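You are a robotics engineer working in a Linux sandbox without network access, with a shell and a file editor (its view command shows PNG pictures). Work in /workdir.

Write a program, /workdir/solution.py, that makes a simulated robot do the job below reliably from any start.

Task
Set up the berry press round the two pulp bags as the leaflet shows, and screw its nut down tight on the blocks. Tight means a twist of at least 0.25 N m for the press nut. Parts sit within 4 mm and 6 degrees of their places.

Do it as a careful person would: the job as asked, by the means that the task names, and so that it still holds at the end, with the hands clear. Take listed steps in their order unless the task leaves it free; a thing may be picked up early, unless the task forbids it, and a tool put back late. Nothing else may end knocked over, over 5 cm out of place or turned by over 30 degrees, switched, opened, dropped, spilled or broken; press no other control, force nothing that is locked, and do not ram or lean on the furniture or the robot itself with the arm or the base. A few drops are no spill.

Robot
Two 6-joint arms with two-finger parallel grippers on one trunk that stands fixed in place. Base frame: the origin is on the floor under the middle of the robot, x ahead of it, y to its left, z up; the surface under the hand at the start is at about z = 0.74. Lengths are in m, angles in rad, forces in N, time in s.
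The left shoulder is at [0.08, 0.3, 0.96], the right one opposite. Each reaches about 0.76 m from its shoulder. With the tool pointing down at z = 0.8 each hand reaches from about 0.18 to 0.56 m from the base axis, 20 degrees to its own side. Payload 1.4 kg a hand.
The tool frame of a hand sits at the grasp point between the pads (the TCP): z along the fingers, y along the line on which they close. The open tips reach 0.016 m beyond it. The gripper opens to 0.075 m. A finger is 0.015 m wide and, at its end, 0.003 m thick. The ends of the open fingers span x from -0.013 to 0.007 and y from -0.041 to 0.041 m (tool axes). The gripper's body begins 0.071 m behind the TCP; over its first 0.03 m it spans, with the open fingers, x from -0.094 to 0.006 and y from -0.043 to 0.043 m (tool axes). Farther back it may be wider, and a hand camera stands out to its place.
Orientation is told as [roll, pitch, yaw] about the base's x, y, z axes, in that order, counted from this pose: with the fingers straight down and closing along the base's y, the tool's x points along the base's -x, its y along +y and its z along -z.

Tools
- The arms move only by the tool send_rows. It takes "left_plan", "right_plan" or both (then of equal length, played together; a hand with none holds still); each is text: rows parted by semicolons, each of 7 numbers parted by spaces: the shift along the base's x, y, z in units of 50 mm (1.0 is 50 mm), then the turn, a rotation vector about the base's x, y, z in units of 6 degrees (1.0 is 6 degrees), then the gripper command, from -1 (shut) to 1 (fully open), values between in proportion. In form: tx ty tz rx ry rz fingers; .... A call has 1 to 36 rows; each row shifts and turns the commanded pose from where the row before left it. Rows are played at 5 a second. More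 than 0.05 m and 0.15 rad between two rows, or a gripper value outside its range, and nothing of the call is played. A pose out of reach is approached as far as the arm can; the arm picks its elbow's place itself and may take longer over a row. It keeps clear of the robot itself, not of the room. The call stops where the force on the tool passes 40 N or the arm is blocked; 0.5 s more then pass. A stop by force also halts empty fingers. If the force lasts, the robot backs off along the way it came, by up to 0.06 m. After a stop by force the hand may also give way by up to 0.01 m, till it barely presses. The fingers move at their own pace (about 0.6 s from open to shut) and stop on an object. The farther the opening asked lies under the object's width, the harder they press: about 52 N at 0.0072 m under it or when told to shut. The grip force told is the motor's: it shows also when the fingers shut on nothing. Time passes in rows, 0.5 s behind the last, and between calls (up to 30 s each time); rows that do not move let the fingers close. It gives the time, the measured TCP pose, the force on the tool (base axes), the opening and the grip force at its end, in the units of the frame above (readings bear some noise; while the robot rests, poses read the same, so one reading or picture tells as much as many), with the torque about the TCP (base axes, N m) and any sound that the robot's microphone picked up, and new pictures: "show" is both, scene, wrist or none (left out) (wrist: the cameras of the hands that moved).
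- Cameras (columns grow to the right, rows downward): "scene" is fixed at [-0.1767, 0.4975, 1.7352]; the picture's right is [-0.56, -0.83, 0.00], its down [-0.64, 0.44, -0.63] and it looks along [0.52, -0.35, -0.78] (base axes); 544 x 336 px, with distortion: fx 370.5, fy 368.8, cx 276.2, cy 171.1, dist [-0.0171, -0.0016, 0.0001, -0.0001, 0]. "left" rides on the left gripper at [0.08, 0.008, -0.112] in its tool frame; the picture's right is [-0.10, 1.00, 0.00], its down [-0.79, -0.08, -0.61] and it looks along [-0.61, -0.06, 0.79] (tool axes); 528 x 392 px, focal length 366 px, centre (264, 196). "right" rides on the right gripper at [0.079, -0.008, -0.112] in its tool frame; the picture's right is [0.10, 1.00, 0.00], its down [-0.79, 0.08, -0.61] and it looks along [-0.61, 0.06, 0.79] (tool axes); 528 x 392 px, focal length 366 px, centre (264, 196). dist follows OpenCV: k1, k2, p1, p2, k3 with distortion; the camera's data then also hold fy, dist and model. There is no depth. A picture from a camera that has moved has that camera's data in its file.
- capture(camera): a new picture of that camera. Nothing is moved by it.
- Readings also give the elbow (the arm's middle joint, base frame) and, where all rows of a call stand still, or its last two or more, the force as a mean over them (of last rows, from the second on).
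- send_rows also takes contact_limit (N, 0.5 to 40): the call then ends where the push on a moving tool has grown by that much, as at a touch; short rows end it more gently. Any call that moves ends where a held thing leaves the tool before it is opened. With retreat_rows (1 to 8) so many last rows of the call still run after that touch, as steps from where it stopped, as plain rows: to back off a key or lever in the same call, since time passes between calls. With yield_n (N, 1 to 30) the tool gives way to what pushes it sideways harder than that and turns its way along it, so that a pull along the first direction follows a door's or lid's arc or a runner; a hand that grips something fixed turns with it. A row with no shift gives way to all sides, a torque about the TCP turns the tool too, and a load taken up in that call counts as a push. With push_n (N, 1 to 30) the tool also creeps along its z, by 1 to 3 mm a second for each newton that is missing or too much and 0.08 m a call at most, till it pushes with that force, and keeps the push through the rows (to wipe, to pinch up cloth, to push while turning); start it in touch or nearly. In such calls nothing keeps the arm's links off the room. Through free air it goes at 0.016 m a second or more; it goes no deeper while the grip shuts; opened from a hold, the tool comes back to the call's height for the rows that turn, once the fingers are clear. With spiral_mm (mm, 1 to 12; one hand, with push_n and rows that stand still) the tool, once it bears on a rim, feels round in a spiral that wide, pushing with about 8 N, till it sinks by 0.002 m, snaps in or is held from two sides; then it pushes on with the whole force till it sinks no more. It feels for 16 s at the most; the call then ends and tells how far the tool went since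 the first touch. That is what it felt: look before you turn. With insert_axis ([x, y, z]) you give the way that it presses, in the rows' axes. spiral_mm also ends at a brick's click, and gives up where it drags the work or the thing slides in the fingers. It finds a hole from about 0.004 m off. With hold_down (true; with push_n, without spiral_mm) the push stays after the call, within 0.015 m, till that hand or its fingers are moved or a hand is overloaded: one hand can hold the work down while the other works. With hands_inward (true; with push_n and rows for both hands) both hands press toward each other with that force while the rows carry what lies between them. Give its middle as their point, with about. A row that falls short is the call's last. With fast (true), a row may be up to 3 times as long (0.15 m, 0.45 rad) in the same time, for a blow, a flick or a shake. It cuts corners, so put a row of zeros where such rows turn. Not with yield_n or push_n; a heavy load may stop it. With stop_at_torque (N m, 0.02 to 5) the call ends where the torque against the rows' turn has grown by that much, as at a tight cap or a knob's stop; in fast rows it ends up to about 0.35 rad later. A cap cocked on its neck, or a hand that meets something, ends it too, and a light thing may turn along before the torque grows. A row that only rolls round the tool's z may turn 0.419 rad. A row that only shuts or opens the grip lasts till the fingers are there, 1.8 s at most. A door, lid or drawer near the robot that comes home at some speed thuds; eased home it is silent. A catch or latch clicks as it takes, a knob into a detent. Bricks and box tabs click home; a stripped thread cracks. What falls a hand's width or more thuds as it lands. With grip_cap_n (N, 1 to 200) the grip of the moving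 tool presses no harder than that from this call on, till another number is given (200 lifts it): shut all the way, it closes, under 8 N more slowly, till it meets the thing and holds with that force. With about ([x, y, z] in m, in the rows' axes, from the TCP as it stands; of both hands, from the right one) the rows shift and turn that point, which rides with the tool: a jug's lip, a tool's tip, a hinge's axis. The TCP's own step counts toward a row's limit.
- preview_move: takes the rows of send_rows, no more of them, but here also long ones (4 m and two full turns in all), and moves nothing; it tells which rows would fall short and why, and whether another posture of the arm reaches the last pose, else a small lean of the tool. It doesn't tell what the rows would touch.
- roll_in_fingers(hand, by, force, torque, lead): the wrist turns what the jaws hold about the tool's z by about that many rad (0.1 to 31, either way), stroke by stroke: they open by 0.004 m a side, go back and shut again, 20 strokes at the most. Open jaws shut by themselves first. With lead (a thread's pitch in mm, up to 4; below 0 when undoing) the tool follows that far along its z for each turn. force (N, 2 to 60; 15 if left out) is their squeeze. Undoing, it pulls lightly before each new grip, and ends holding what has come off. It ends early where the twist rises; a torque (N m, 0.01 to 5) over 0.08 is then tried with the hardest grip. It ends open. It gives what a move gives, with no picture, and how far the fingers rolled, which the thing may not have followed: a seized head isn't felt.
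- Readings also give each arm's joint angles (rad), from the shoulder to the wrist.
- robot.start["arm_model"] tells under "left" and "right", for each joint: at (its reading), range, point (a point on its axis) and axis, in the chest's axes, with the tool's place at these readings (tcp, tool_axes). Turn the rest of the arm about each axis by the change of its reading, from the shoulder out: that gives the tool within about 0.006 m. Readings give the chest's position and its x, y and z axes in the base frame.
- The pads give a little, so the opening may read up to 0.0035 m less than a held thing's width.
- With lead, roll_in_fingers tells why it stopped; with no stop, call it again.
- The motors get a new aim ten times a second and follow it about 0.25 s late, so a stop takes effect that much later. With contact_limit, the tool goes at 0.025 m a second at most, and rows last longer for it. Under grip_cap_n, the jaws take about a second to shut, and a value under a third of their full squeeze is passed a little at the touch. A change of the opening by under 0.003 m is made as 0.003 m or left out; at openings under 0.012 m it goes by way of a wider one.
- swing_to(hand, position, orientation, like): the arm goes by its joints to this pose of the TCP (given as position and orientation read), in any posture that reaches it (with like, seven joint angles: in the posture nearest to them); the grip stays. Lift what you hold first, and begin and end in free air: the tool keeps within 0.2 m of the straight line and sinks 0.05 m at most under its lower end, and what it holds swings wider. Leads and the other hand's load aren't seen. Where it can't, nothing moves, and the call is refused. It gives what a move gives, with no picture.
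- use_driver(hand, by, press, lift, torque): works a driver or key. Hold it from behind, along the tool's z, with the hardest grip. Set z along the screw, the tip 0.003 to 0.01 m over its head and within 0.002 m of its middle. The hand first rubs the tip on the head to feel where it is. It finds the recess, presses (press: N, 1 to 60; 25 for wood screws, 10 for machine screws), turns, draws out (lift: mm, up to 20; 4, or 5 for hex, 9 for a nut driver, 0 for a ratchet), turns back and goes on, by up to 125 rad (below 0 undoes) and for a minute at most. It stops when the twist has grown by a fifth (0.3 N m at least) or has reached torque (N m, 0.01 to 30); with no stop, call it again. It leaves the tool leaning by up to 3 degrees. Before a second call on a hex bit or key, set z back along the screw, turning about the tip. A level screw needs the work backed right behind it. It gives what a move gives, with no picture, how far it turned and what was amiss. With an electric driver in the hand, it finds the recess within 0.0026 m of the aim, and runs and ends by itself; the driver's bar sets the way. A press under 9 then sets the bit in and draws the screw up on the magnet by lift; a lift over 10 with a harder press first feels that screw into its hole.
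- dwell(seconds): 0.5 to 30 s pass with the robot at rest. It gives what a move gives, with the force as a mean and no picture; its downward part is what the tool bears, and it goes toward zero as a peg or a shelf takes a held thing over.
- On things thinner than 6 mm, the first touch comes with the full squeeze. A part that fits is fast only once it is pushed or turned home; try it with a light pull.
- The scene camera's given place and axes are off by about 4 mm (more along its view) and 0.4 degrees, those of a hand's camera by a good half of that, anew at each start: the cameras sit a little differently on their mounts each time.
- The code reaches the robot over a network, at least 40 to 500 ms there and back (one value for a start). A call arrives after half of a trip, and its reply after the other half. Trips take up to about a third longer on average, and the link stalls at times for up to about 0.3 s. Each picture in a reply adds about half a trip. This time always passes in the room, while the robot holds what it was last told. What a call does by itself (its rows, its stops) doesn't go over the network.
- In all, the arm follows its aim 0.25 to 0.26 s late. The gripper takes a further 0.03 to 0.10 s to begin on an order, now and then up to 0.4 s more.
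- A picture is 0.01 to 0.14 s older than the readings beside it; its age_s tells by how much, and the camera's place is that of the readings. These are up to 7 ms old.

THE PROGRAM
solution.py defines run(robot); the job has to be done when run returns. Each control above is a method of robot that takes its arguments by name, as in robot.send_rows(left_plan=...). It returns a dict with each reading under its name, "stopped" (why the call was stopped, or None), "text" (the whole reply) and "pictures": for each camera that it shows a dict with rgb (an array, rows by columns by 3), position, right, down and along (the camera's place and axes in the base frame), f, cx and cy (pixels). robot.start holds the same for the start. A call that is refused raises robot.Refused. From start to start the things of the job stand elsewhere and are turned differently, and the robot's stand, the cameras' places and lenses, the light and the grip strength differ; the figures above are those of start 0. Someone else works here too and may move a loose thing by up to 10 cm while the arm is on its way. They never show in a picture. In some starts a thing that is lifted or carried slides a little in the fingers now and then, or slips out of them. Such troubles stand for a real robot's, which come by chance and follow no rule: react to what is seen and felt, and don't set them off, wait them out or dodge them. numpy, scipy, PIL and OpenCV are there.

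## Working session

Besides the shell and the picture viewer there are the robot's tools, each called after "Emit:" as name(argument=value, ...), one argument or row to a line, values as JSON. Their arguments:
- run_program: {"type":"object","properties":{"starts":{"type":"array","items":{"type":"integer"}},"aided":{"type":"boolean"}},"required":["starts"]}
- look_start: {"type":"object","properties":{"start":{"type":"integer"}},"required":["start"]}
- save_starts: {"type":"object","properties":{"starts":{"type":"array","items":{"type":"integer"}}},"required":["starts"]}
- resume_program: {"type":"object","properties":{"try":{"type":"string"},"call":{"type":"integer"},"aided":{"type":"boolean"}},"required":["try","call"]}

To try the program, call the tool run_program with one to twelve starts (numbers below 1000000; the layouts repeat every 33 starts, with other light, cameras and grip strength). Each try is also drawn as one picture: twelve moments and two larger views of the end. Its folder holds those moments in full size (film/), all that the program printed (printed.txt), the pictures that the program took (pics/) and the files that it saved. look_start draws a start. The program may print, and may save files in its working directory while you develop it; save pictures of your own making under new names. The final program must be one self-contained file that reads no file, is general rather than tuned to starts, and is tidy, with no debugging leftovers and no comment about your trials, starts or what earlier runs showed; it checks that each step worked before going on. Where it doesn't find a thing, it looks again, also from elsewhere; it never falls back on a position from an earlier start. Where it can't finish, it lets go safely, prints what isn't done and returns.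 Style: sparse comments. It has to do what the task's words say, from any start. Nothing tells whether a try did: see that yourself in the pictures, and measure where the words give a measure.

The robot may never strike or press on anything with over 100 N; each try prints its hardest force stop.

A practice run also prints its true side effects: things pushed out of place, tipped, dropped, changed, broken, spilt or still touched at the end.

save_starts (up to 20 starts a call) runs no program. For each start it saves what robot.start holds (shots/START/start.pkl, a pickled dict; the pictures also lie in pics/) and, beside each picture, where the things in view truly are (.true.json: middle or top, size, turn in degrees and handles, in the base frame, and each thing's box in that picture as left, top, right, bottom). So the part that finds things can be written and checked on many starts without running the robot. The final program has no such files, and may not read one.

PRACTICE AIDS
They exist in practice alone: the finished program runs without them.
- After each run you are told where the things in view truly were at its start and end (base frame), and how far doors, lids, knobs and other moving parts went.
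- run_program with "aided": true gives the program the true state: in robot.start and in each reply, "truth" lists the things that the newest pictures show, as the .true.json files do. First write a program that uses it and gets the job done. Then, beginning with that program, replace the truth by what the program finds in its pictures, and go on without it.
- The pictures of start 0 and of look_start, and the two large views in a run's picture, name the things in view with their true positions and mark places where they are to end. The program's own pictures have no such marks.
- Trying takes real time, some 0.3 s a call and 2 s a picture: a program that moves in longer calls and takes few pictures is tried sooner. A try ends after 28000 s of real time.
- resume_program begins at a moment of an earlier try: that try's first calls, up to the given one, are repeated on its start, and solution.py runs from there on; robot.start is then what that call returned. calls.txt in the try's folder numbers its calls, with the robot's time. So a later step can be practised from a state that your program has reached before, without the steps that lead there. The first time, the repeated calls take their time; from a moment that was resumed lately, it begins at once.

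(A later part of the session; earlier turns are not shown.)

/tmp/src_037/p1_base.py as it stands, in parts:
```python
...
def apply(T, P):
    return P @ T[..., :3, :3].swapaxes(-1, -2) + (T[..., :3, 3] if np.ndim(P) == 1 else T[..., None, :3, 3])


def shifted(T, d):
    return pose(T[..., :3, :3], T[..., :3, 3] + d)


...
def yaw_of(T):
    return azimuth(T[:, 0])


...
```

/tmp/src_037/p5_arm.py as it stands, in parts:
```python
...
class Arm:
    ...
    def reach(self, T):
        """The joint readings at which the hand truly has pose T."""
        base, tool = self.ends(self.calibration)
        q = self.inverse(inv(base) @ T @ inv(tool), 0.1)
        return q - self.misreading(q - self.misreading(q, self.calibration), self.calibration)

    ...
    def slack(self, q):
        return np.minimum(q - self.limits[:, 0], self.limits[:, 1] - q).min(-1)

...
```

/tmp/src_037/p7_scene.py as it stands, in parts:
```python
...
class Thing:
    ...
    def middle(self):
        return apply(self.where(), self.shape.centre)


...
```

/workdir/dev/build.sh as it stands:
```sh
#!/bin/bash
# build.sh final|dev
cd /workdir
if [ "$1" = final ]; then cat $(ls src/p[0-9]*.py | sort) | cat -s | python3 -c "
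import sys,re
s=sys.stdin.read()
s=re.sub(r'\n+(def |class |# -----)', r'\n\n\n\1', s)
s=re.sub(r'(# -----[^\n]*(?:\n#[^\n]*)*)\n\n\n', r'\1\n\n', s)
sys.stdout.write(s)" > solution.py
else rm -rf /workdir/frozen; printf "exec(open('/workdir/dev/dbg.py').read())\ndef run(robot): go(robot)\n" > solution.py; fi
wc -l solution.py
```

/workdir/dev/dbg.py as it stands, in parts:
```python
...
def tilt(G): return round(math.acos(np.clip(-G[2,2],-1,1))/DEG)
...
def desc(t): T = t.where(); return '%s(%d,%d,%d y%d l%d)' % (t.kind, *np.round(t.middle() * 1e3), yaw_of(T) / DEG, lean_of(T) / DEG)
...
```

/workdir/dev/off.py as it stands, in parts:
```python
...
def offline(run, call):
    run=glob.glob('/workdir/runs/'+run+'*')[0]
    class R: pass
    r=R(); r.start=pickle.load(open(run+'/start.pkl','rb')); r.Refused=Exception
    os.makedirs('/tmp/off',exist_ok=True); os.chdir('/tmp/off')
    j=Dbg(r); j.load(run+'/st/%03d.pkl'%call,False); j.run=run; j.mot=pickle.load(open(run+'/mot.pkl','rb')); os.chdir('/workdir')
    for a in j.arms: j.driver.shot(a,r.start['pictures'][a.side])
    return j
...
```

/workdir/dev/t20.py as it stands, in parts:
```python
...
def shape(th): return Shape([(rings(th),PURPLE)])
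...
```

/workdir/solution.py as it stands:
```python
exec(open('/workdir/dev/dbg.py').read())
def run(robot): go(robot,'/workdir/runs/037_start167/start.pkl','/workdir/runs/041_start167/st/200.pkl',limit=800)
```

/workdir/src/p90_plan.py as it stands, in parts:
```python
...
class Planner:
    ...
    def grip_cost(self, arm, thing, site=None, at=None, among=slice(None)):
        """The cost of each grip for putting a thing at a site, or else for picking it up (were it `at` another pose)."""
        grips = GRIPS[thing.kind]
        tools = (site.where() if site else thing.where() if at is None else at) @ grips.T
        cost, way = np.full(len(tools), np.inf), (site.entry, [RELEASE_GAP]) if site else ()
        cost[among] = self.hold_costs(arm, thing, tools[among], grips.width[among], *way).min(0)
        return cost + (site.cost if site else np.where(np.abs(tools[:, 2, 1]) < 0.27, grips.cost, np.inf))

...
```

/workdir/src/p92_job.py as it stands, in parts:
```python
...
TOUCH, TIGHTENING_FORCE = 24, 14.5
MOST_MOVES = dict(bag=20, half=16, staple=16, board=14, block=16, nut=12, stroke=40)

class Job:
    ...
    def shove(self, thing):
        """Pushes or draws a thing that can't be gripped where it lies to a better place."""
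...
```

Emit:
resume_program(
  try="041_start167",
  call=200,
)

```text
start 167: the program ran to its end; ended at 1444 s after 202 calls; force stops 0; side effects: none; picture: runs/042_start167/film.png
truly, at the start (base frame, m): pulp bag middle [0.526, -0.211, 0.771], turned 114.0 degrees; basket half middle [0.72, -0.116, 0.787], turned 87.0 degrees; brass staple middle [0.392, -0.268, 0.766], turned -83.0 degrees; half-round board middle [0.427, 0.126, 0.758], turned 83.0 degrees; press block middle [0.369, -0.387, 0.753], turned -71.0 degrees; pulp bag middle [0.622, 0.169, 0.771], turned 69.0 degrees; basket half middle [0.588, 0.335, 0.787], turned 29.0 degrees; brass staple middle [0.384, -0.203, 0.766], turned -83.0 degrees; half-round board middle [0.428, 0.332, 0.758], turned -47.0 degrees; press block middle [0.5, -0.336, 0.753], turned -115.0 degrees; press nut middle [0.403, 0.001, 0.758], turned 114.0 degrees; staple holder middle [0.388, -0.236, 0.754], turned -83.0 degrees
truly, at the end (base frame, m): pulp bag middle [0.59, -0.056, 0.816], turned -90.0 degrees; basket half middle [0.59, -0.06, 0.827], turned -91.0 degrees; brass staple middle [0.508, -0.019, 0.857], turned -92.0 degrees; half-round board middle [0.592, 0.016, 0.865], turned 90.0 degrees; press block middle [0.565, -0.02, 0.896], turned -90.0 degrees; basket half middle [0.592, 0.02, 0.827], turned 89.0 degrees; half-round board middle [0.59, -0.056, 0.865], turned -90.0 degrees; press block middle [0.613, -0.021, 0.896], turned -87.0 degrees; press nut middle [0.59, -0.02, 0.93], turned -171.0 degrees; staple holder middle [0.39, -0.236, 0.754], turned -82.0 degrees; leaflet middle [0.868, 0.31, 0.873], turned -81.0 degrees
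CRASH Traceback (most recent call last):
  File "<string>", line 121, in go
  File "/workdir/src/p92_job.py", line 458, in work
    self.screw_down()
    ~~~~~~~~~~~~~~~^^
  File "<string>", line 75, in screw_down
  File "<string>", line 70, in guard
RuntimeError: dev time limit
```

```bash
cd /workdir && export OMP_NUM_THREADS=1 OPENBLAS_NUM_THREADS=1 && dev/build.sh dev && grep -E "PICK|PUT|RESULT|RECOVER|SHOVE|TEXT|STROKE|let go" runs/042_start167/log.txt | sed -E 's/ +/ /g' | cut -c1-130; (KINDS="staple block" timeout 280 python3 dev/t4.py 8 2 11 26 32 7 > /tmp/a.txt 2>&1 &  KINDS="bag half board nut staple block" timeout 280 python3 dev/t4.py 5 2 31 12 > /tmp/b.txt 2>&1; wait); cat /tmp/a.txt /tmp/b.txt
```

```text
2 solution.py
c202 6s PICK block(508,-337,753 y-115 l1) right grip [23. 0. 27.] tilt 7 width 25.6
c210 42s PUT block None [ 0.574 -0.021 0.886] cost 2.4
c225 112s let go [-0.4 0.0 6.5|0.2 -14.4 -0.0]
c229 124s RESULT block [-1.8 -1.5 0.1|0.1 -0.8 -0.9] stop
c229 126s PICK block(573,-22,896 y-90 l0) left grip [-40. 0. 22.] tilt 77 width 25.6
c236 154s PUT block 1 [ 0.623 -0.021 0.883] cost 3.1
c246 196s let go [0.5 -0.0 2.8|-0.0 -2.9 2.5]
c250 206s RESULT block [-1.2 -1.1 0.2|-0.2 -0.8 2.3] misfit 0.44
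c250 211s PICK block(377,-388,754 y-70 l0) right grip [23. 0. 27.] tilt 7 width 25.6
c255 237s PUT block -1 [ 0.575 -0.021 0.886] cost 2.4
c263 282s let go [-0.4 0.0 4.1|0.0 -14.2 0.0]
c267 293s RESULT block [-1.4 0.1 0.2|0.1 -0.8 -0.2] misfit 0.41
c267 296s PICK nut(412,1,758 y-65 l0) right grip [ 2. -1. 26.] tilt 49 width 33.8
c274 323s PUT nut 1 [ 0.599 -0.021 0.921] cost 0.0
c284 368s let go [0.0 0.0 -0.3|0.3 -0.2 -0.0]
c288 377s RESULT nut [0.2 0.1 -0.6|-0.0 -0.0 -2.4] misfit 0.06
c294 394s STROKE l False play 11.06 nut(600,-20,938 y-174 l0) F []
c300 414s STROKE r False play 10.55 nut(600,-20,938 y58 l0) F []
c306 432s STROKE l False play 10.22 nut(600,-20,937 y5 l0) F []
c312 453s STROKE r False play 9.55 nut(600,-20,937 y-120 l0) F []
c318 475s STROKE l False play 9.16 nut(600,-20,936 y-173 l0) F []
c324 500s STROKE r False play 8.52 nut(600,-20,936 y58 l0) F []
c330 523s STROKE l False play 8.15 nut(600,-20,935 y7 l0) F []
c336 544s STROKE r False play 7.57 nut(600,-20,935 y-119 l0) F []
c342 566s STROKE l False play 7.38 nut(600,-20,934 y-173 l0) F []
c348 591s STROKE r False play 6.65 nut(600,-20,934 y58 l0) F []
c354 614s STROKE l False play 6.55 nut(600,-20,934 y7 l0) F []
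c360 638s STROKE r False play 5.89 nut(600,-20,933 y-121 l0) F []
c366 663s STROKE l False play 5.63 nut(600,-20,933 y-172 l0) F []
c372 688s STROKE r False play 4.85 nut(600,-20,932 y60 l0) F []
c378 711s STROKE l False play 4.56 nut(600,-20,932 y5 l0) F []
c384 735s STROKE r False play 3.99 nut(600,-20,931 y-121 l0) F []
c390 757s STROKE l False play 3.63 nut(600,-20,931 y-173 l0) F []
c396 782s STROKE r False play 3.09 nut(600,-20,930 y63 l0) F []
c402 807s STROKE l False play 2.80 nut(600,-20,930 y8 l0) F []
2 [ 0.59 -0.02] sta+2.2R52(2,3) staR28(2,0) blo~R42(3,1) blo+3.0L77(4,4) blo+2.4R35(1,3) 31s
11 [0.54 0.03] staL48(2,1) staL16(1,0) blo+1.8L56(3,3) DRAGr(-141,-141,tilt60,turn0,2s) bloR21(3,1) 54s
26 [ 0.54 -0.07] staR44(2,0) staR12(1,0) blo+1.8R56(2,3) bloR35(1,0) 37s
32 [0.54 0.13] staL40(2,0) staL28(2,0) blo+3.0L42(1,4) bloL49(2,0) 34s
7 [ 0.44 -0.07] sta~R0(1,0) staR24(2,1) staR0(1,0) bloR14(1,0) bloR14(1,0) 67s
2 [ 0.59 -0.02] bagR49(3,0) bag~L28(1,0) bagR49(3,1) halL42(1,0) hal~R49(1,0) halR35(1,0) sta+1.4R52(2,3) staR28(2,0) boaL56(1,0) boaL56(1,1) blo~R56(3,1) blo+3.1R70(4,4) bloR56(2,1) nutL49(1,0) 40s
31 [ 0.54 -0.07] bagL49(3,0) bag~R28(2,0) bagL49(3,1) halR21(0,0) halL35(1,0) staR44(2,0) staR12(1,0) boaR56(1,0) boaL56(1,1) blo+1.8R35(2,3) bloR35(1,0) nutR35(1,0) 48s
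12 [ 0.49 -0.12] bagR49(3,0) DRAGr(-98,-98,tilt36,turn0,7s) bag~R28(1,0) bagR49(3,1) halR7(0,0) halL35(1,0) sta~R4(1,0) staR28(2,1) staR4(1,0) boaR56(1,1) boa~L7(0,0) boaR56(1,0) bloR21(1,0) bloR7(1,0) nutR21(0,0) 80s
```

```bash
cd /workdir && sed -i 's/nut=12, stroke=40)/nut=12, stroke=50)/' src/p92_job.py && dev/build.sh final && cp solution.py /tmp/final_043.py && rm -rf /tmp/src_043 && cp -r src /tmp/src_043 && python3 -m pyflakes solution.py 2>/dev/null; python3 -c "
import ast;s=open('solution.py').read();ast.parse(s);print(max(map(len,s.split('\n'))))"; grep -n "open(\|pickle\|print(" solution.py
```

```text
2202 solution.py
132
2174:                print(f"Setback: {setback}.")
2189:                print(f"Setback: {setback}.")
2195:        print("Not done: " + "; ".join(undone) + "." if undone else "The press is set up and its nut is tight.")
```

Emit:
run_program(
  starts=[231,232,233,234,235,236,237,238,239,240,241,242],
)

```text
start 231: the program ran to its end; ended at 1382 s after 416 calls; force stops 0; side effects: none; picture: runs/043_start231/film.png
truly, at the start (base frame, m): pulp bag middle [0.599, -0.063, 0.771], turned -63.0 degrees; basket half middle [0.405, -0.395, 0.787], turned -22.0 degrees; brass staple middle [0.378, -0.218, 0.766], turned -86.0 degrees; half-round board middle [0.283, 0.182, 0.758], turned -121.0 degrees; press block middle [0.277, -0.225, 0.753], turned -76.0 degrees; pulp bag middle [0.565, 0.147, 0.771], turned 44.0 degrees; basket half middle [0.453, 0.357, 0.787], turned 7.0 degrees; brass staple middle [0.374, -0.152, 0.766], turned -86.0 degrees; half-round board middle [0.31, 0.388, 0.758], turned -17.0 degrees; press block middle [0.475, -0.201, 0.753], turned 152.0 degrees; press nut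 middle [0.332, 0.041, 0.758], turned -142.0 degrees; staple holder middle [0.376, -0.185, 0.754], turned -86.0 degrees; leaflet middle [0.769, 0.327, 0.873], turned -87.0 degrees
truly, at the end (base frame, m): pulp bag middle [0.491, -0.006, 0.816], turned -89.0 degrees; basket half middle [0.491, -0.01, 0.827], turned -89.0 degrees; brass staple middle [0.574, 0.031, 0.857], turned -88.0 degrees; half-round board middle [0.489, 0.065, 0.865], turned 90.0 degrees; press block middle [0.515, 0.029, 0.896], turned -90.0 degrees; basket half middle [0.49, 0.07, 0.827], turned 91.0 degrees; brass staple middle [0.407, 0.029, 0.857], turned -89.0 degrees; half-round board middle [0.489, -0.005, 0.865], turned -90.0 degrees; press block middle [0.466, 0.031, 0.896], turned -91.0 degrees; press nut middle [0.49, 0.03, 0.927], turned 166.0 degrees; staple holder middle [0.377, -0.185, 0.754], turned -85.0 degrees
Setback: the staple slipped from the left hand.
Setback: the board is not where it was.
The press is set up and its nut is tight.

start 232: the program ran to its end; ended at 1158 s after 349 calls; force stops 0; side effects: none; picture: runs/043_start232/film.png
truly, at the start (base frame, m): pulp bag middle [0.592, -0.149, 0.771], turned -76.0 degrees; basket half middle [0.598, -0.331, 0.787], turned 0.0 degrees; brass staple middle [0.305, -0.19, 0.766], turned -95.0 degrees; half-round board middle [0.292, 0.218, 0.758], turned -107.0 degrees; press block middle [0.405, -0.213, 0.753], turned -33.0 degrees; pulp bag middle [0.514, 0.216, 0.771], turned 93.0 degrees; basket half middle [0.415, 0.398, 0.787], turned -23.0 degrees; brass staple middle [0.31, -0.124, 0.766], turned -95.0 degrees; half-round board middle [0.525, 0.12, 0.758], turned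 -113.0 degrees; press block middle [0.444, -0.392, 0.753], turned 33.0 degrees; press nut middle [0.322, 0.018, 0.758], turned -112.0 degrees; staple holder middle [0.307, -0.157, 0.754], turned -95.0 degrees; leaflet middle [0.77, 0.218, 0.873], turned -85.0 degrees
truly, at the end (base frame, m): pulp bag middle [0.488, -0.057, 0.816], turned -90.0 degrees; basket half middle [0.491, -0.059, 0.827], turned -90.0 degrees; brass staple middle [0.408, -0.019, 0.857], turned -90.0 degrees; half-round board middle [0.49, 0.015, 0.865], turned 90.0 degrees; press block middle [0.514, -0.019, 0.896], turned -90.0 degrees; pulp bag middle [0.491, 0.016, 0.816], turned 90.0 degrees; basket half middle [0.491, 0.019, 0.827], turned 90.0 degrees; brass staple middle [0.574, -0.02, 0.857], turned -90.0 degrees; half-round board middle [0.488, -0.055, 0.865], turned -91.0 degrees; press block middle [0.467, -0.019, 0.896], turned 89.0 degrees; press nut middle [0.49, -0.02, 0.927], turned -137.0 degrees; staple holder middle [0.308, -0.157, 0.754], turned -94.0 degrees
The press is set up and its nut is tight.

start 233: the program ran to its end; ended at 1643 s after 501 calls; force stops 0; side effects: none; picture: runs/043_start233/film.png
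truly, at the start (base frame, m): pulp bag middle [0.526, -0.211, 0.771], turned 114.0 degrees; basket half middle [0.72, -0.116, 0.787], turned 87.0 degrees; brass staple middle [0.392, -0.268, 0.766], turned -83.0 degrees; half-round board middle [0.427, 0.126, 0.758], turned 83.0 degrees; press block middle [0.369, -0.387, 0.753], turned -71.0 degrees; pulp bag middle [0.622, 0.169, 0.771], turned 69.0 degrees; basket half middle [0.588, 0.335, 0.787], turned 29.0 degrees; brass staple middle [0.384, -0.203, 0.766], turned -83.0 degrees; half-round board middle [0.428, 0.332, 0.758], turned -47.0 degrees; press block middle [0.5, -0.336, 0.753], turned -115.0 degrees; press nut middle [0.403, 0.001, 0.758], turned 114.0 degrees; staple holder middle [0.388, -0.236, 0.754], turned -83.0 degrees
truly, at the end (base frame, m): pulp bag middle [0.591, -0.057, 0.816], turned -90.0 degrees; basket half middle [0.591, -0.06, 0.827], turned -89.0 degrees; brass staple middle [0.508, -0.021, 0.857], turned -91.0 degrees; half-round board middle [0.589, 0.015, 0.865], turned 90.0 degrees; press block middle [0.565, -0.02, 0.896], turned -90.0 degrees; basket half middle [0.592, 0.02, 0.827], turned 90.0 degrees; brass staple middle [0.675, -0.02, 0.857], turned -90.0 degrees; half-round board middle [0.588, -0.056, 0.865], turned -90.0 degrees; press block middle [0.617, -0.021, 0.896], turned -93.0 degrees; press nut middle [0.59, -0.02, 0.927], turned 41.0 degrees; staple holder middle [0.389, -0.236, 0.754], turned -84.0 degrees
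Setback: the bag is not where it was.
Setback: no way to move a block was found.
The press is set up and its nut is tight.

start 234: the program ran to its end; ended at 1205 s after 366 calls; force stops 0; side effects: none; picture: runs/043_start234/film.png
truly, at the start (base frame, m): pulp bag middle [0.709, -0.105, 0.771], turned 137.0 degrees; basket half middle [0.591, -0.345, 0.787], turned -117.0 degrees; brass staple middle [0.303, -0.173, 0.766], turned -78.0 degrees; half-round board middle [0.329, 0.176, 0.758], turned -129.0 degrees; press block middle [0.404, -0.387, 0.753], turned 172.0 degrees; pulp bag middle [0.547, 0.191, 0.771], turned 180.0 degrees; basket half middle [0.487, 0.36, 0.787], turned 45.0 degrees; brass staple middle [0.289, -0.108, 0.766], turned -78.0 degrees; half-round board middle [0.312, 0.396, 0.758], turned 43.0 degrees; press block middle [0.481, -0.135, 0.753], turned 57.0 degrees; press nut middle [0.331, 0.002, 0.758], turned 0.0 degrees; staple holder middle [0.296, -0.141, 0.754], turned -78.0 degrees; leaflet middle [0.763, 0.254, 0.873], turned -80.0 degrees
truly, at the end (base frame, m): basket half middle [0.491, -0.009, 0.827], turned -90.0 degrees; brass staple middle [0.408, 0.032, 0.857], turned -90.0 degrees; half-round board middle [0.49, -0.005, 0.865], turned -90.0 degrees; press block middle [0.514, 0.03, 0.896], turned -92.0 degrees; pulp bag middle [0.491, -0.006, 0.816], turned -90.0 degrees; basket half middle [0.491, 0.071, 0.827], turned 90.0 degrees; brass staple middle [0.575, 0.031, 0.857], turned -90.0 degrees; half-round board middle [0.489, 0.065, 0.865], turned 90.0 degrees; press block middle [0.466, 0.03, 0.896], turned 90.0 degrees; press nut middle [0.49, 0.03, 0.927], turned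 -49.0 degrees; staple holder middle [0.296, -0.141, 0.754], turned -78.0 degrees
The press is set up and its nut is tight.

start 235: the program ran to its end; ended at 1153 s after 366 calls; force stops 0; side effects: none; picture: runs/043_start235/film.png
truly, at the start (base frame, m): pulp bag middle [0.501, -0.27, 0.771], turned 70.0 degrees; basket half middle [0.624, -0.43, 0.787], turned -57.0 degrees; brass staple middle [0.389, -0.254, 0.766], turned -74.0 degrees; half-round board middle [0.425, 0.132, 0.758], turned -164.0 degrees; press block middle [0.286, -0.42, 0.753], turned 88.0 degrees; pulp bag middle [0.547, 0.073, 0.771], turned 88.0 degrees; basket half middle [0.548, 0.242, 0.787], turned 2.0 degrees; brass staple middle [0.371, -0.191, 0.766], turned -74.0 degrees; half-round board middle [0.394, 0.313, 0.758], turned -155.0 degrees; press block middle [0.428, -0.429, 0.753], turned -91.0 degrees; staple holder middle [0.38, -0.222, 0.754], turned -74.0 degrees; leaflet middle [0.779, 0.222, 0.873], turned -81.0 degrees
truly, at the end (base frame, m): basket half middle [0.491, -0.111, 0.827], turned -90.0 degrees; brass staple middle [0.575, -0.071, 0.857], turned -91.0 degrees; half-round board middle [0.491, -0.034, 0.865], turned 90.0 degrees; press block middle [0.515, -0.07, 0.896], turned 88.0 degrees; pulp bag middle [0.49, -0.107, 0.816], turned -90.0 degrees; basket half middle [0.491, -0.03, 0.827], turned 90.0 degrees; brass staple middle [0.408, -0.071, 0.857], turned -91.0 degrees; half-round board middle [0.489, -0.105, 0.865], turned -90.0 degrees; press block middle [0.466, -0.07, 0.896], turned 89.0 degrees; press nut middle [0.49, -0.07, 0.927], turned 12.0 degrees; staple holder middle [0.38, -0.222, 0.754],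 turned -74.0 degrees
Setback: the nut is not where it was.
The press is set up and its nut is tight.

start 236: the program ran to its end; ended at 1468 s after 426 calls; force stops 0; side effects: none; picture: runs/043_start236/film.png
truly, at the start (base frame, m): pulp bag middle [0.629, -0.17, 0.771], turned -56.0 degrees; basket half middle [0.62, -0.43, 0.787], turned 73.0 degrees; brass staple middle [0.267, -0.236, 0.766], turned -90.0 degrees; half-round board middle [0.338, 0.139, 0.758], turned 70.0 degrees; press block middle [0.538, -0.274, 0.753], turned -171.0 degrees; pulp bag middle [0.539, 0.084, 0.771], turned -177.0 degrees; basket half middle [0.502, 0.306, 0.787], turned 156.0 degrees; brass staple middle [0.267, -0.17, 0.766], turned -90.0 degrees; half-round board middle [0.344, 0.309, 0.758], turned -91.0 degrees; press block middle [0.369, -0.332, 0.753], turned 82.0 degrees; press nut middle [0.343, -0.065, 0.758], turned 94.0 degrees; staple holder middle [0.267, -0.203, 0.754], turned -90.0 degrees; leaflet middle [0.735, 0.197, 0.873], turned -89.0 degrees
truly, at the end (base frame, m): basket half middle [0.492, -0.11, 0.827], turned -91.0 degrees; brass staple middle [0.409, -0.07, 0.857], turned -92.0 degrees; half-round board middle [0.491, -0.034, 0.865], turned 90.0 degrees; press block middle [0.466, -0.069, 0.896], turned -91.0 degrees; pulp bag middle [0.49, -0.106, 0.816], turned -90.0 degrees; basket half middle [0.492, -0.031, 0.827], turned 90.0 degrees; brass staple middle [0.576, -0.07, 0.857], turned -91.0 degrees; half-round board middle [0.49, -0.106, 0.865], turned -91.0 degrees; press block middle [0.514, -0.07, 0.896], turned 90.0 degrees; press nut middle [0.49, -0.07, 0.927], turned 92.0 degrees; staple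 holder middle [0.267, -0.203, 0.754], turned -90.0 degrees
Setback: the right arm was stopped.
Setback: the bag has shifted in the right hand.
The press is set up and its nut is tight.

start 237: the program ran to its end; ended at 1274 s after 405 calls; force stops 0; side effects: none; picture: runs/043_start237/film.png
truly, at the start (base frame, m): pulp bag middle [0.433, -0.135, 0.771], turned 79.0 degrees; basket half middle [0.643, -0.121, 0.787], turned -61.0 degrees; brass staple middle [0.368, -0.041, 0.766], turned -63.0 degrees; half-round board middle [0.388, 0.352, 0.758], turned 174.0 degrees; press block middle [0.466, -0.244, 0.753], turned -15.0 degrees; pulp bag middle [0.542, 0.165, 0.771], turned -62.0 degrees; basket half middle [0.438, 0.475, 0.787], turned 95.0 degrees; brass staple middle [0.338, 0.018, 0.766], turned -63.0 degrees; half-round board middle [0.294, 0.373, 0.758], turned 178.0 degrees; press block middle [0.515, -0.364, 0.753], turned 160.0 degrees; press nut middle [0.355, 0.231, 0.758], turned -180.0 degrees; staple holder middle [0.353, -0.012, 0.754], turned -63.0 degrees; leaflet middle [0.733, 0.211, 0.873], turned -90.0 degrees
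truly, at the end (base frame, m): pulp bag middle [0.49, 0.065, 0.816], turned 90.0 degrees; basket half middle [0.491, -0.01, 0.827], turned -90.0 degrees; brass staple middle [0.406, 0.029, 0.857], turned 90.0 degrees; half-round board middle [0.489, 0.065, 0.865], turned 90.0 degrees; press block middle [0.514, 0.03, 0.896], turned 90.0 degrees; pulp bag middle [0.49, -0.006, 0.816], turned -91.0 degrees; basket half middle [0.49, 0.068, 0.827], turned 90.0 degrees; brass staple middle [0.574, 0.029, 0.857], turned -89.0 degrees; half-round board middle [0.49, -0.006, 0.865], turned -91.0 degrees; press block middle [0.466, 0.031, 0.896], turned -91.0 degrees; press nut middle [0.49, 0.03, 0.927], turned 144.0 degrees; staple holder middle [0.353, -0.012, 0.754], turned -63.0 degrees
The press is set up and its nut is tight.

start 238: the program ran to its end; ended at 1363 s after 432 calls; force stops 1, the hardest at 41 N; side effects: none; picture: runs/043_start238/film.png
truly, at the start (base frame, m): pulp bag middle [0.424, -0.256, 0.771], turned 39.0 degrees; basket half middle [0.534, -0.445, 0.787], turned -146.0 degrees; brass staple middle [0.228, -0.287, 0.766], turned -102.0 degrees; half-round board middle [0.277, 0.151, 0.758], turned -78.0 degrees; press block middle [0.236, -0.399, 0.753], turned -91.0 degrees; pulp bag middle [0.486, 0.093, 0.771], turned -32.0 degrees; basket half middle [0.465, 0.304, 0.787], turned 98.0 degrees; half-round board middle [0.28, 0.289, 0.758], turned 146.0 degrees; press block middle [0.346, -0.46, 0.753], turned -31.0 degrees; press nut middle [0.288, 0.002, 0.758], turned 77.0 degrees; staple holder middle [0.235, -0.255, 0.754], turned -102.0 degrees; leaflet middle [0.7, 0.162, 0.873], turned -90.0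 degrees
truly, at the end (base frame, m): pulp bag middle [0.44, -0.034, 0.816], turned 90.0 degrees; basket half middle [0.44, -0.111, 0.827], turned -90.0 degrees; brass staple middle [0.357, -0.071, 0.857], turned -91.0 degrees; half-round board middle [0.439, -0.105, 0.865], turned -90.0 degrees; press block middle [0.462, -0.07, 0.896], turned -89.0 degrees; pulp bag middle [0.439, -0.106, 0.816], turned -90.0 degrees; basket half middle [0.44, -0.032, 0.827], turned 90.0 degrees; brass staple middle [0.524, -0.072, 0.857], turned -91.0 degrees; half-round board middle [0.441, -0.035, 0.865], turned 90.0 degrees; press block middle [0.416, -0.07, 0.896], turned 89.0 degrees; press nut middle [0.44, -0.07, 0.927], turned 29.0 degrees; staple holder middle [0.236, -0.255, 0.754], turned -102.0 degrees
Setback: the left arm was stopped.
The press is set up and its nut is tight.

start 239: the program ran to its end; ended at 1263 s after 414 calls; force stops 0; side effects: none; picture: runs/043_start239/film.png
truly, at the start (base frame, m): pulp bag middle [0.527, -0.163, 0.771], turned 125.0 degrees; basket half middle [0.569, -0.372, 0.787], turned 56.0 degrees; brass staple middle [0.293, -0.091, 0.766], turned -87.0 degrees; half-round board middle [0.372, 0.203, 0.758], turned -88.0 degrees; press block middle [0.329, -0.196, 0.753], turned -89.0 degrees; pulp bag middle [0.547, 0.167, 0.771], turned 103.0 degrees; basket half middle [0.472, 0.389, 0.787], turned 162.0 degrees; brass staple middle [0.29, -0.025, 0.766], turned -87.0 degrees; half-round board middle [0.332, 0.327, 0.758], turned -163.0 degrees; press block middle [0.403, -0.32, 0.753], turned -99.0 degrees; press nut middle [0.303, 0.091, 0.758], turned 19.0 degrees; staple holder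 middle [0.292, -0.058, 0.754], turned -87.0 degrees; leaflet middle [0.774, 0.2, 0.873], turned -81.0 degrees
truly, at the end (base frame, m): basket half middle [0.492, -0.061, 0.827], turned -90.0 degrees; brass staple middle [0.575, -0.021, 0.857], turned -89.0 degrees; half-round board middle [0.49, -0.056, 0.865], turned -90.0 degrees; press block middle [0.514, -0.019, 0.896], turned -90.0 degrees; pulp bag middle [0.49, -0.055, 0.816], turned -89.0 degrees; basket half middle [0.491, 0.019, 0.827], turned 90.0 degrees; brass staple middle [0.408, -0.021, 0.857], turned -89.0 degrees; half-round board middle [0.489, 0.016, 0.865], turned 90.0 degrees; press block middle [0.466, -0.02, 0.896], turned -91.0 degrees; press nut middle [0.49, -0.02, 0.927], turned 58.0 degrees; staple holder middle [0.292, -0.058, 0.754], turned -87.0 degrees
Setback: the bag is not where it was.
The press is set up and its nut is tight.

start 240: the program ran to its end; ended at 1558 s after 478 calls; force stops 0; side effects: none; picture: runs/043_start240/film.png
truly, at the start (base frame, m): pulp bag middle [0.456, -0.154, 0.771], turned -151.0 degrees; basket half middle [0.657, -0.084, 0.787], turned 56.0 degrees; brass staple middle [0.285, -0.171, 0.766], turned -103.0 degrees; half-round board middle [0.348, 0.221, 0.758], turned 101.0 degrees; press block middle [0.287, -0.286, 0.753], turned 122.0 degrees; pulp bag middle [0.578, 0.252, 0.771], turned 8.0 degrees; basket half middle [0.521, 0.411, 0.787], turned -90.0 degrees; brass staple middle [0.3, -0.107, 0.766], turned -103.0 degrees; half-round board middle [0.325, 0.342, 0.758], turned 97.0 degrees; press block middle [0.412, -0.338, 0.753], turned -99.0 degrees; press nut middle [0.331, 0.054,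 0.758], turned 73.0 degrees; staple holder middle [0.292, -0.139, 0.754], turned -103.0 degrees; leaflet middle [0.748, 0.271, 0.873], turned -90.0 degrees
truly, at the end (base frame, m): pulp bag middle [0.49, -0.007, 0.816], turned -90.0 degrees; basket half middle [0.491, 0.07, 0.827], turned 90.0 degrees; brass staple middle [0.408, 0.03, 0.857], turned -90.0 degrees; half-round board middle [0.49, 0.065, 0.865], turned 90.0 degrees; press block middle [0.465, 0.03, 0.896], turned -90.0 degrees; basket half middle [0.49, -0.01, 0.827], turned -90.0 degrees; brass staple middle [0.573, 0.03, 0.857], turned -91.0 degrees; half-round board middle [0.491, -0.006, 0.865], turned -90.0 degrees; press block middle [0.513, 0.029, 0.896], turned -90.0 degrees; press nut middle [0.49, 0.03, 0.927], turned 104.0 degrees; staple holder middle [0.293, -0.138, 0.754], turned -103.0 degrees
Setback: the bag doesn't go down.
Setback: the bag is not where it was.
The press is set up and its nut is tight.

start 241: the program ran to its end; ended at 1603 s after 456 calls; force stops 0; side effects: none; picture: runs/043_start241/film.png
truly, at the start (base frame, m): pulp bag middle [0.623, -0.148, 0.771], turned 180.0 degrees; basket half middle [0.536, -0.282, 0.787], turned -94.0 degrees; brass staple middle [0.315, -0.168, 0.766], turned -108.0 degrees; half-round board middle [0.336, 0.164, 0.758], turned 103.0 degrees; press block middle [0.34, -0.266, 0.753], turned 57.0 degrees; pulp bag middle [0.525, 0.113, 0.771], turned 71.0 degrees; basket half middle [0.498, 0.345, 0.787], turned -46.0 degrees; brass staple middle [0.335, -0.106, 0.766], turned -108.0 degrees; half-round board middle [0.325, 0.31, 0.758], turned -175.0 degrees; press block middle [0.403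, -0.406, 0.753], turned 162.0 degrees; press nut middle [0.312, 0.043, 0.758], turned -95.0 degrees; staple holder middle [0.325, -0.137, 0.754], turned -108.0 degrees; leaflet middle [0.741, 0.237, 0.873], turned -82.0 degrees
truly, at the end (base frame, m): pulp bag middle [0.49, -0.055, 0.816], turned -91.0 degrees; basket half middle [0.491, -0.059, 0.827], turned -90.0 degrees; brass staple middle [0.407, -0.018, 0.857], turned -91.0 degrees; half-round board middle [0.49, 0.016, 0.865], turned 90.0 degrees; press block middle [0.465, -0.019, 0.896], turned 90.0 degrees; basket half middle [0.491, 0.02, 0.827], turned 89.0 degrees; brass staple middle [0.574, -0.021, 0.857], turned -91.0 degrees; half-round board middle [0.489, -0.056, 0.865], turned -90.0 degrees; press block middle [0.513, -0.02, 0.896], turned -92.0 degrees; press nut middle [0.49, -0.02, 0.927], turned -136.0 degrees; staple holder middle [0.326, -0.136, 0.754], turned -108.0 degrees
Setback: the bag is not where it was.
Setback: the bag is not where it was.
Setback: the block slipped from the right hand.
The press is set up and its nut is tight.

start 242: the program ran to its end; ended at 1124 s after 291 calls; force stops 0; side effects: none; picture: runs/043_start242/film.png
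truly, at the start (base frame, m): pulp bag middle [0.555, -0.149, 0.771], turned 57.0 degrees; basket half middle [0.57, -0.379, 0.787], turned -53.0 degrees; brass staple middle [0.341, -0.135, 0.766], turned -80.0 degrees; half-round board middle [0.422, 0.219, 0.758], turned 59.0 degrees; press block middle [0.745, -0.079, 0.753], turned -61.0 degrees; pulp bag middle [0.608, 0.213, 0.771], turned 88.0 degrees; basket half middle [0.511, 0.418, 0.787], turned 3.0 degrees; brass staple middle [0.33, -0.07, 0.766], turned -80.0 degrees; half-round board middle [0.338, 0.412, 0.758], turned 168.0 degrees; press block middle [0.425, -0.254, 0.753], turned 94.0 degrees; press nut middle [0.351, 0.045, 0.758], turned -131.0 degrees; staple holder middle [0.336, -0.103, 0.754], turned -80.0 degrees; leaflet middle [0.797, 0.285, 0.873], turned -89.0 degrees
truly, at the end (base frame, m): pulp bag middle [0.539, -0.006, 0.816], turned -90.0 degrees; basket half middle [0.541, -0.01, 0.827], turned -90.0 degrees; brass staple middle [0.625, 0.029, 0.857], turned -91.0 degrees; half-round board middle [0.539, -0.006, 0.865], turned -90.0 degrees; press block middle [0.738, -0.048, 0.753], turned -61.0 degrees; basket half middle [0.542, 0.069, 0.827], turned 90.0 degrees; brass staple middle [0.457, 0.029, 0.857], turned -91.0 degrees; half-round board middle [0.541, 0.065, 0.865], turned 90.0 degrees; press block middle [0.562, 0.03, 0.896], turned 89.0 degrees; press nut middle [0.351, 0.045, 0.758], turned -131.0 degrees; staple holder middle [0.336, -0.103, 0.754], turned -80.0 degrees
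Setback: the bag is not where it was.
Setback: no way to move a block was found.
Setback: no way to move a block was found.
Setback: no way to move a block was found.
Not done: block not in place (1 of 2); nut not in place (1 of 1); nut not tight.
```

```bash
cd /workdir && tail -n +195 runs/043_start242/calls.txt | awk '{printf "%s:%s:%s ", $1,$2,substr($4,1,1)}' | fold -w 200; ls runs/043_start242 runs/043_start242/pics | tail -40 | tr '\n' ' '; for r in runs/*start{11,110,143,176}; do echo $r; grep -E "SHOVE|block" $r/log.txt 2>/dev/null| grep -E "SHOVE|PICK" | sed -E 's/ +/ /g' | cut -c1-120; done
```

```text
195:659.9:s 196:667.3:s 197:667.7:c 198:670.0:s 199:670.5:c 200:672.5:s 201:675.7:s 202:676.1:c 203:678.7:s 204:680.3:s 205:681.9:s 206:684.6:s 207:685.1:c 208:699.0:s 209:705.2:s 210:707.0:s 211:710.
3:s 212:712.1:s 213:713.8:s 214:715.6:s 215:718.4:s 216:721.1:s 217:729.3:s 218:735.4:s 219:735.8:c 220:738.7:s 221:739.1:c 222:741.4:s 223:743.1:s 224:744.9:s 225:745.4:c 226:747.5:s 227:747.9:c 228:
750.0:s 229:752.5:s 230:754.2:s 231:756.8:s 232:757.2:c 233:759.5:s 234:761.2:s 235:762.8:s 236:764.4:s 237:765.9:s 238:768.9:s 239:769.3:c 240:796.9:s 241:805.4:s 242:807.4:s 243:810.1:s 244:811.6:s 
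245:813.2:s 246:816.2:s 247:819.7:s 248:827.7:s 249:835.6:s 250:838.4:s 251:840.0:s 252:842.8:s 253:847.9:s 254:849.4:s 255:854.0:s 256:857.1:s 257:860.7:s 258:865.0:s 259:870.6:s 260:904.6:s 261:910.
4:s 262:913.8:s 263:915.4:s 264:919.9:s 265:921.7:s 266:924.5:s 267:930.6:s 268:932.2:s 269:936.7:s 270:939.9:s 271:943.4:s 272:947.8:s 273:953.4:s 274:989.4:s 275:995.3:s 276:996.9:s 277:1001.5:s 278
:1004.6:s 279:1008.1:s 280:1012.5:s 281:1018.0:s 282:1054.1:s 283:1060.0:s 284:1061.6:s 285:1065.9:s 286:1069.1:s 287:1072.6:s 288:1077.0:s 289:1082.6:s 290:1118.4:s 291:1124.3:s 324_left.json 324_left.png 324_right.json 324_right.png 326_left.json 326_left.png 326_right.json 326_right.png 327_left.json 327_left.png 327_right.json 327_right.png 328_left.json 328_left.png 328_right.json 328_right.png 332_left.json 332_left.png 332_right.json 332_right.png 333_left.json 333_left.png 333_right.json 333_right.png 334_left.json 334_left.png 334_right.json 334_right.png 335_left.json 335_left.png 335_right.json 335_right.png 336_left.json 336_left.png 336_right.json 336_right.png 337_left.json 337_left.png 337_right.json 337_right.png runs/011_start11
runs/026_start110
c207 1118s PICK block(434,-251,753 y-86 l0) right grip [32. 0. 27.] tilt 21 width 25.6
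c229 1229s SHOVE block(754,-75,753 y-60 l0)
c236 1274s SHOVED True block(738,-41,753 y-48 l0)
c243 1317s SHOVE block(741,-29,753 y-59 l1)
c243 1329s SHOVED False block(741,-29,753 y-59 l1)
c251 1386s SHOVE block(741,-29,753 y-59 l0)
c251 1406s SHOVED False block(741,-29,753 y-59 l0)
c259 1469s SHOVE block(741,-29,753 y-59 l0)
c259 1482s SHOVED False block(741,-29,753 y-59 l0)
runs/035_start143
c195 916s PICK block(435,-251,753 y-85 l0) right grip [33. 0. 27.] tilt 28 width 25.6
c221 1010s PICK block(570,33,895 y-101 l1) right grip [40. 0. 24.] tilt 70 width 25.6
c243 1095s PICK block(576,35,896 y-90 l1) left grip [-37. 0. 25.] tilt 56 width 25.6
c269 1207s SHOVE block(754,-74,753 y-60 l0)
c278 1273s SHOVED True block(581,-174,753 y-60 l0)
c285 1328s SHOVE block(753,-74,753 y-59 l0)
c295 1391s SHOVED True block(580,-174,753 y-59 l0)
c302 1447s SHOVE block(752,-75,753 y-61 l0)
c311 1511s SHOVED True block(579,-175,753 y-61 l0)
c318 1564s SHOVE block(750,-76,753 y-56 l0)
c327 1626s SHOVED True block(577,-176,753 y-56 l0)
c334 1677s SHOVE block(749,-76,753 y-56 l0)
c343 1734s SHOVED True block(576,-176,753 y-56 l0)
c350 1787s SHOVE block(748,-76,753 y-55 l0)
c359 1843s SHOVED True block(575,-176,753 y-56 l0)
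c366 1890s SHOVE block(749,-75,753 y-54 l0)
runs/036_start176
c232 1408s PICK block(435,-251,753 y-85 l0) right grip [35. 0. 25.] tilt 42 width 25.6
c253 1489s SHOVE block(754,-75,753 y-60 l0)
c264 1571s SHOVED True block(654,-248,753 y-60 l0)
c271 1610s PICK block(683,-216,753 y174 l0) right grip [29. 0. 27.] tilt 49 width 25.6
```

View /workdir/runs/043_start242/film.png

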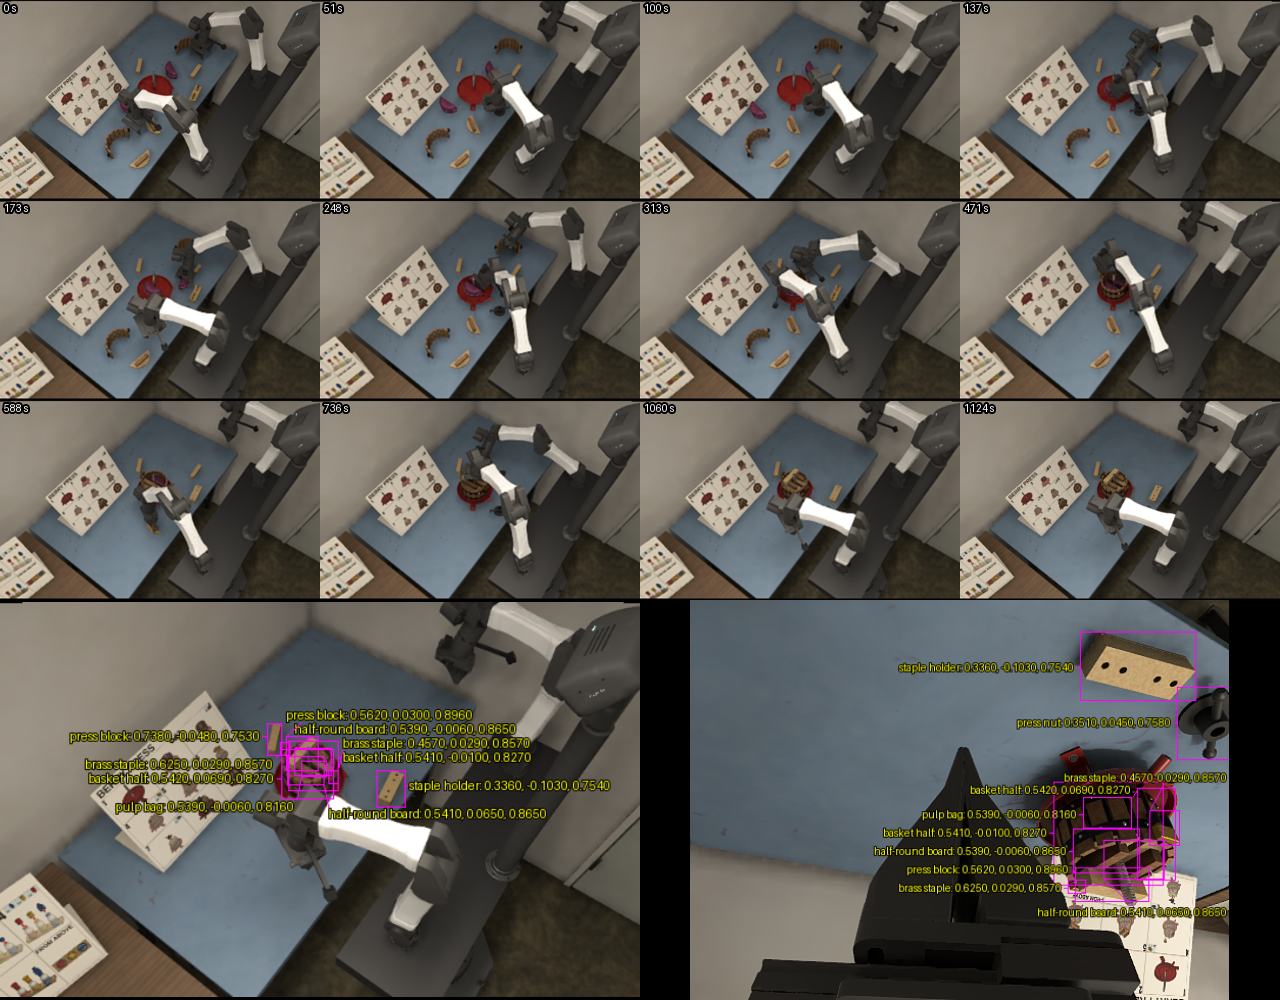

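```bash
cd /workdir && export OMP_NUM_THREADS=1 OPENBLAS_NUM_THREADS=1 && dev/build.sh dev >/dev/null; cp /tmp/final_043.py solution.py; ls runs/036_start176/st runs/035_start143/st runs/026_start110/st | tr '\n' ' '; cat > dev/t31.py <<'EOF'
exec(open('/workdir/dev/off.py').read())
for run,call in (('036_start176',253),('035_start143',269)):
  j=offline(run,call); sc,pl=j.scene,j.planner; G=GRIPS['block']
  t=max(sc.of('block'),key=lambda t:t.middle()[0]); T0=t.T
  for dx,dy in eval(sys.argv[1]):
    t.T=shifted(T0,np.array([dx,dy,0])*MM)
    for pl.margin in MARGINS:
        t0=time.time(); r=pl.shove(t)
        if r: break
    if not r: print(run,dx,dy,None,'%.0fs'%(time.time()-t0)); continue
    n=[int(np.isfinite(pl.grip_cost(a,t,at=r[4])).sum()) for a in j.arms]
    print(run,desc(t),pl.margin,'DRAG' if r[3] else 'PUSH',r[0].side,np.round(r[2][:2]*1e3),'tilt',tilt(r[1]),'end',np.round(apply(r[4],t.shape.centre)[:2]*1e3),int(yaw_of(r[4])/DEG),'grips',n,'slack %.2f'%r[0].slack(r[0].reach(r[1])),'%.0fs'%(time.time()-t0),flush=True)
EOF
timeout 550 python3 dev/t31.py "[(0,0),(3,0),(6,0),(10,3),(-7,31)]"
```

```text
runs/026_start110/st: 006.pkl 026.pkl 046.pkl 065.pkl 085.pkl 103.pkl 124.pkl 144.pkl 161.pkl 171.pkl 189.pkl 207.pkl 229.pkl 243.pkl 251.pkl 259.pkl 261.pkl tour006.pkl tour171.pkl tour243.pkl tour251.pkl tour259.pkl  runs/035_start143/st: 006.pkl 025.pkl 043.pkl 064.pkl 083.pkl 103.pkl 123.pkl 139.pkl 156.pkl 173.pkl 195.pkl 221.pkl 243.pkl 269.pkl 285.pkl 302.pkl 318.pkl 334.pkl 350.pkl 366.pkl 388.pkl tour006.pkl tour285.pkl tour302.pkl tour318.pkl tour334.pkl tour350.pkl tour366.pkl  runs/036_start176/st: 006.pkl 024.pkl 034.pkl 048.pkl 067.pkl 085.pkl 099.pkl 116.pkl 137.pkl 158.pkl 177.pkl 194.pkl 214.pkl 232.pkl 253.pkl 271.pkl 288.pkl 306.pkl 312.pkl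 317.pkl 322.pkl 327.pkl 332.pkl 337.pkl 342.pkl 347.pkl 352.pkl 357.pkl 369.pkl 392.pkl 414.pkl tour006.pkl tour034.pkl tour048.pkl tour099.pkl tour271.pkl 036_start176 block(754,-75,753 y-60 l0) 0.003 DRAG right [-100. -173.] tilt 60 end [ 654. -248.] -60 grips [0, 0] slack 0.05 12s
036_start176 3 0 None 10s
036_start176 6 0 None 9s
036_start176 10 3 None 9s
036_start176 -7 31 None 9s
035_start143 block(754,-74,753 y-60 l0) 0.003 DRAG right [-100. -173.] tilt 60 end [ 654. -247.] -60 grips [0, 0] slack 0.07 10s
035_start143 block(757,-74,753 y-60 l0) 0.0013 DRAG right [-71. -71.] tilt 48 end [ 687. -145.] -60 grips [0, 0] slack 0.04 9s
035_start143 6 0 None 9s
035_start143 10 3 None 9s
035_start143 -7 31 None 9s
```

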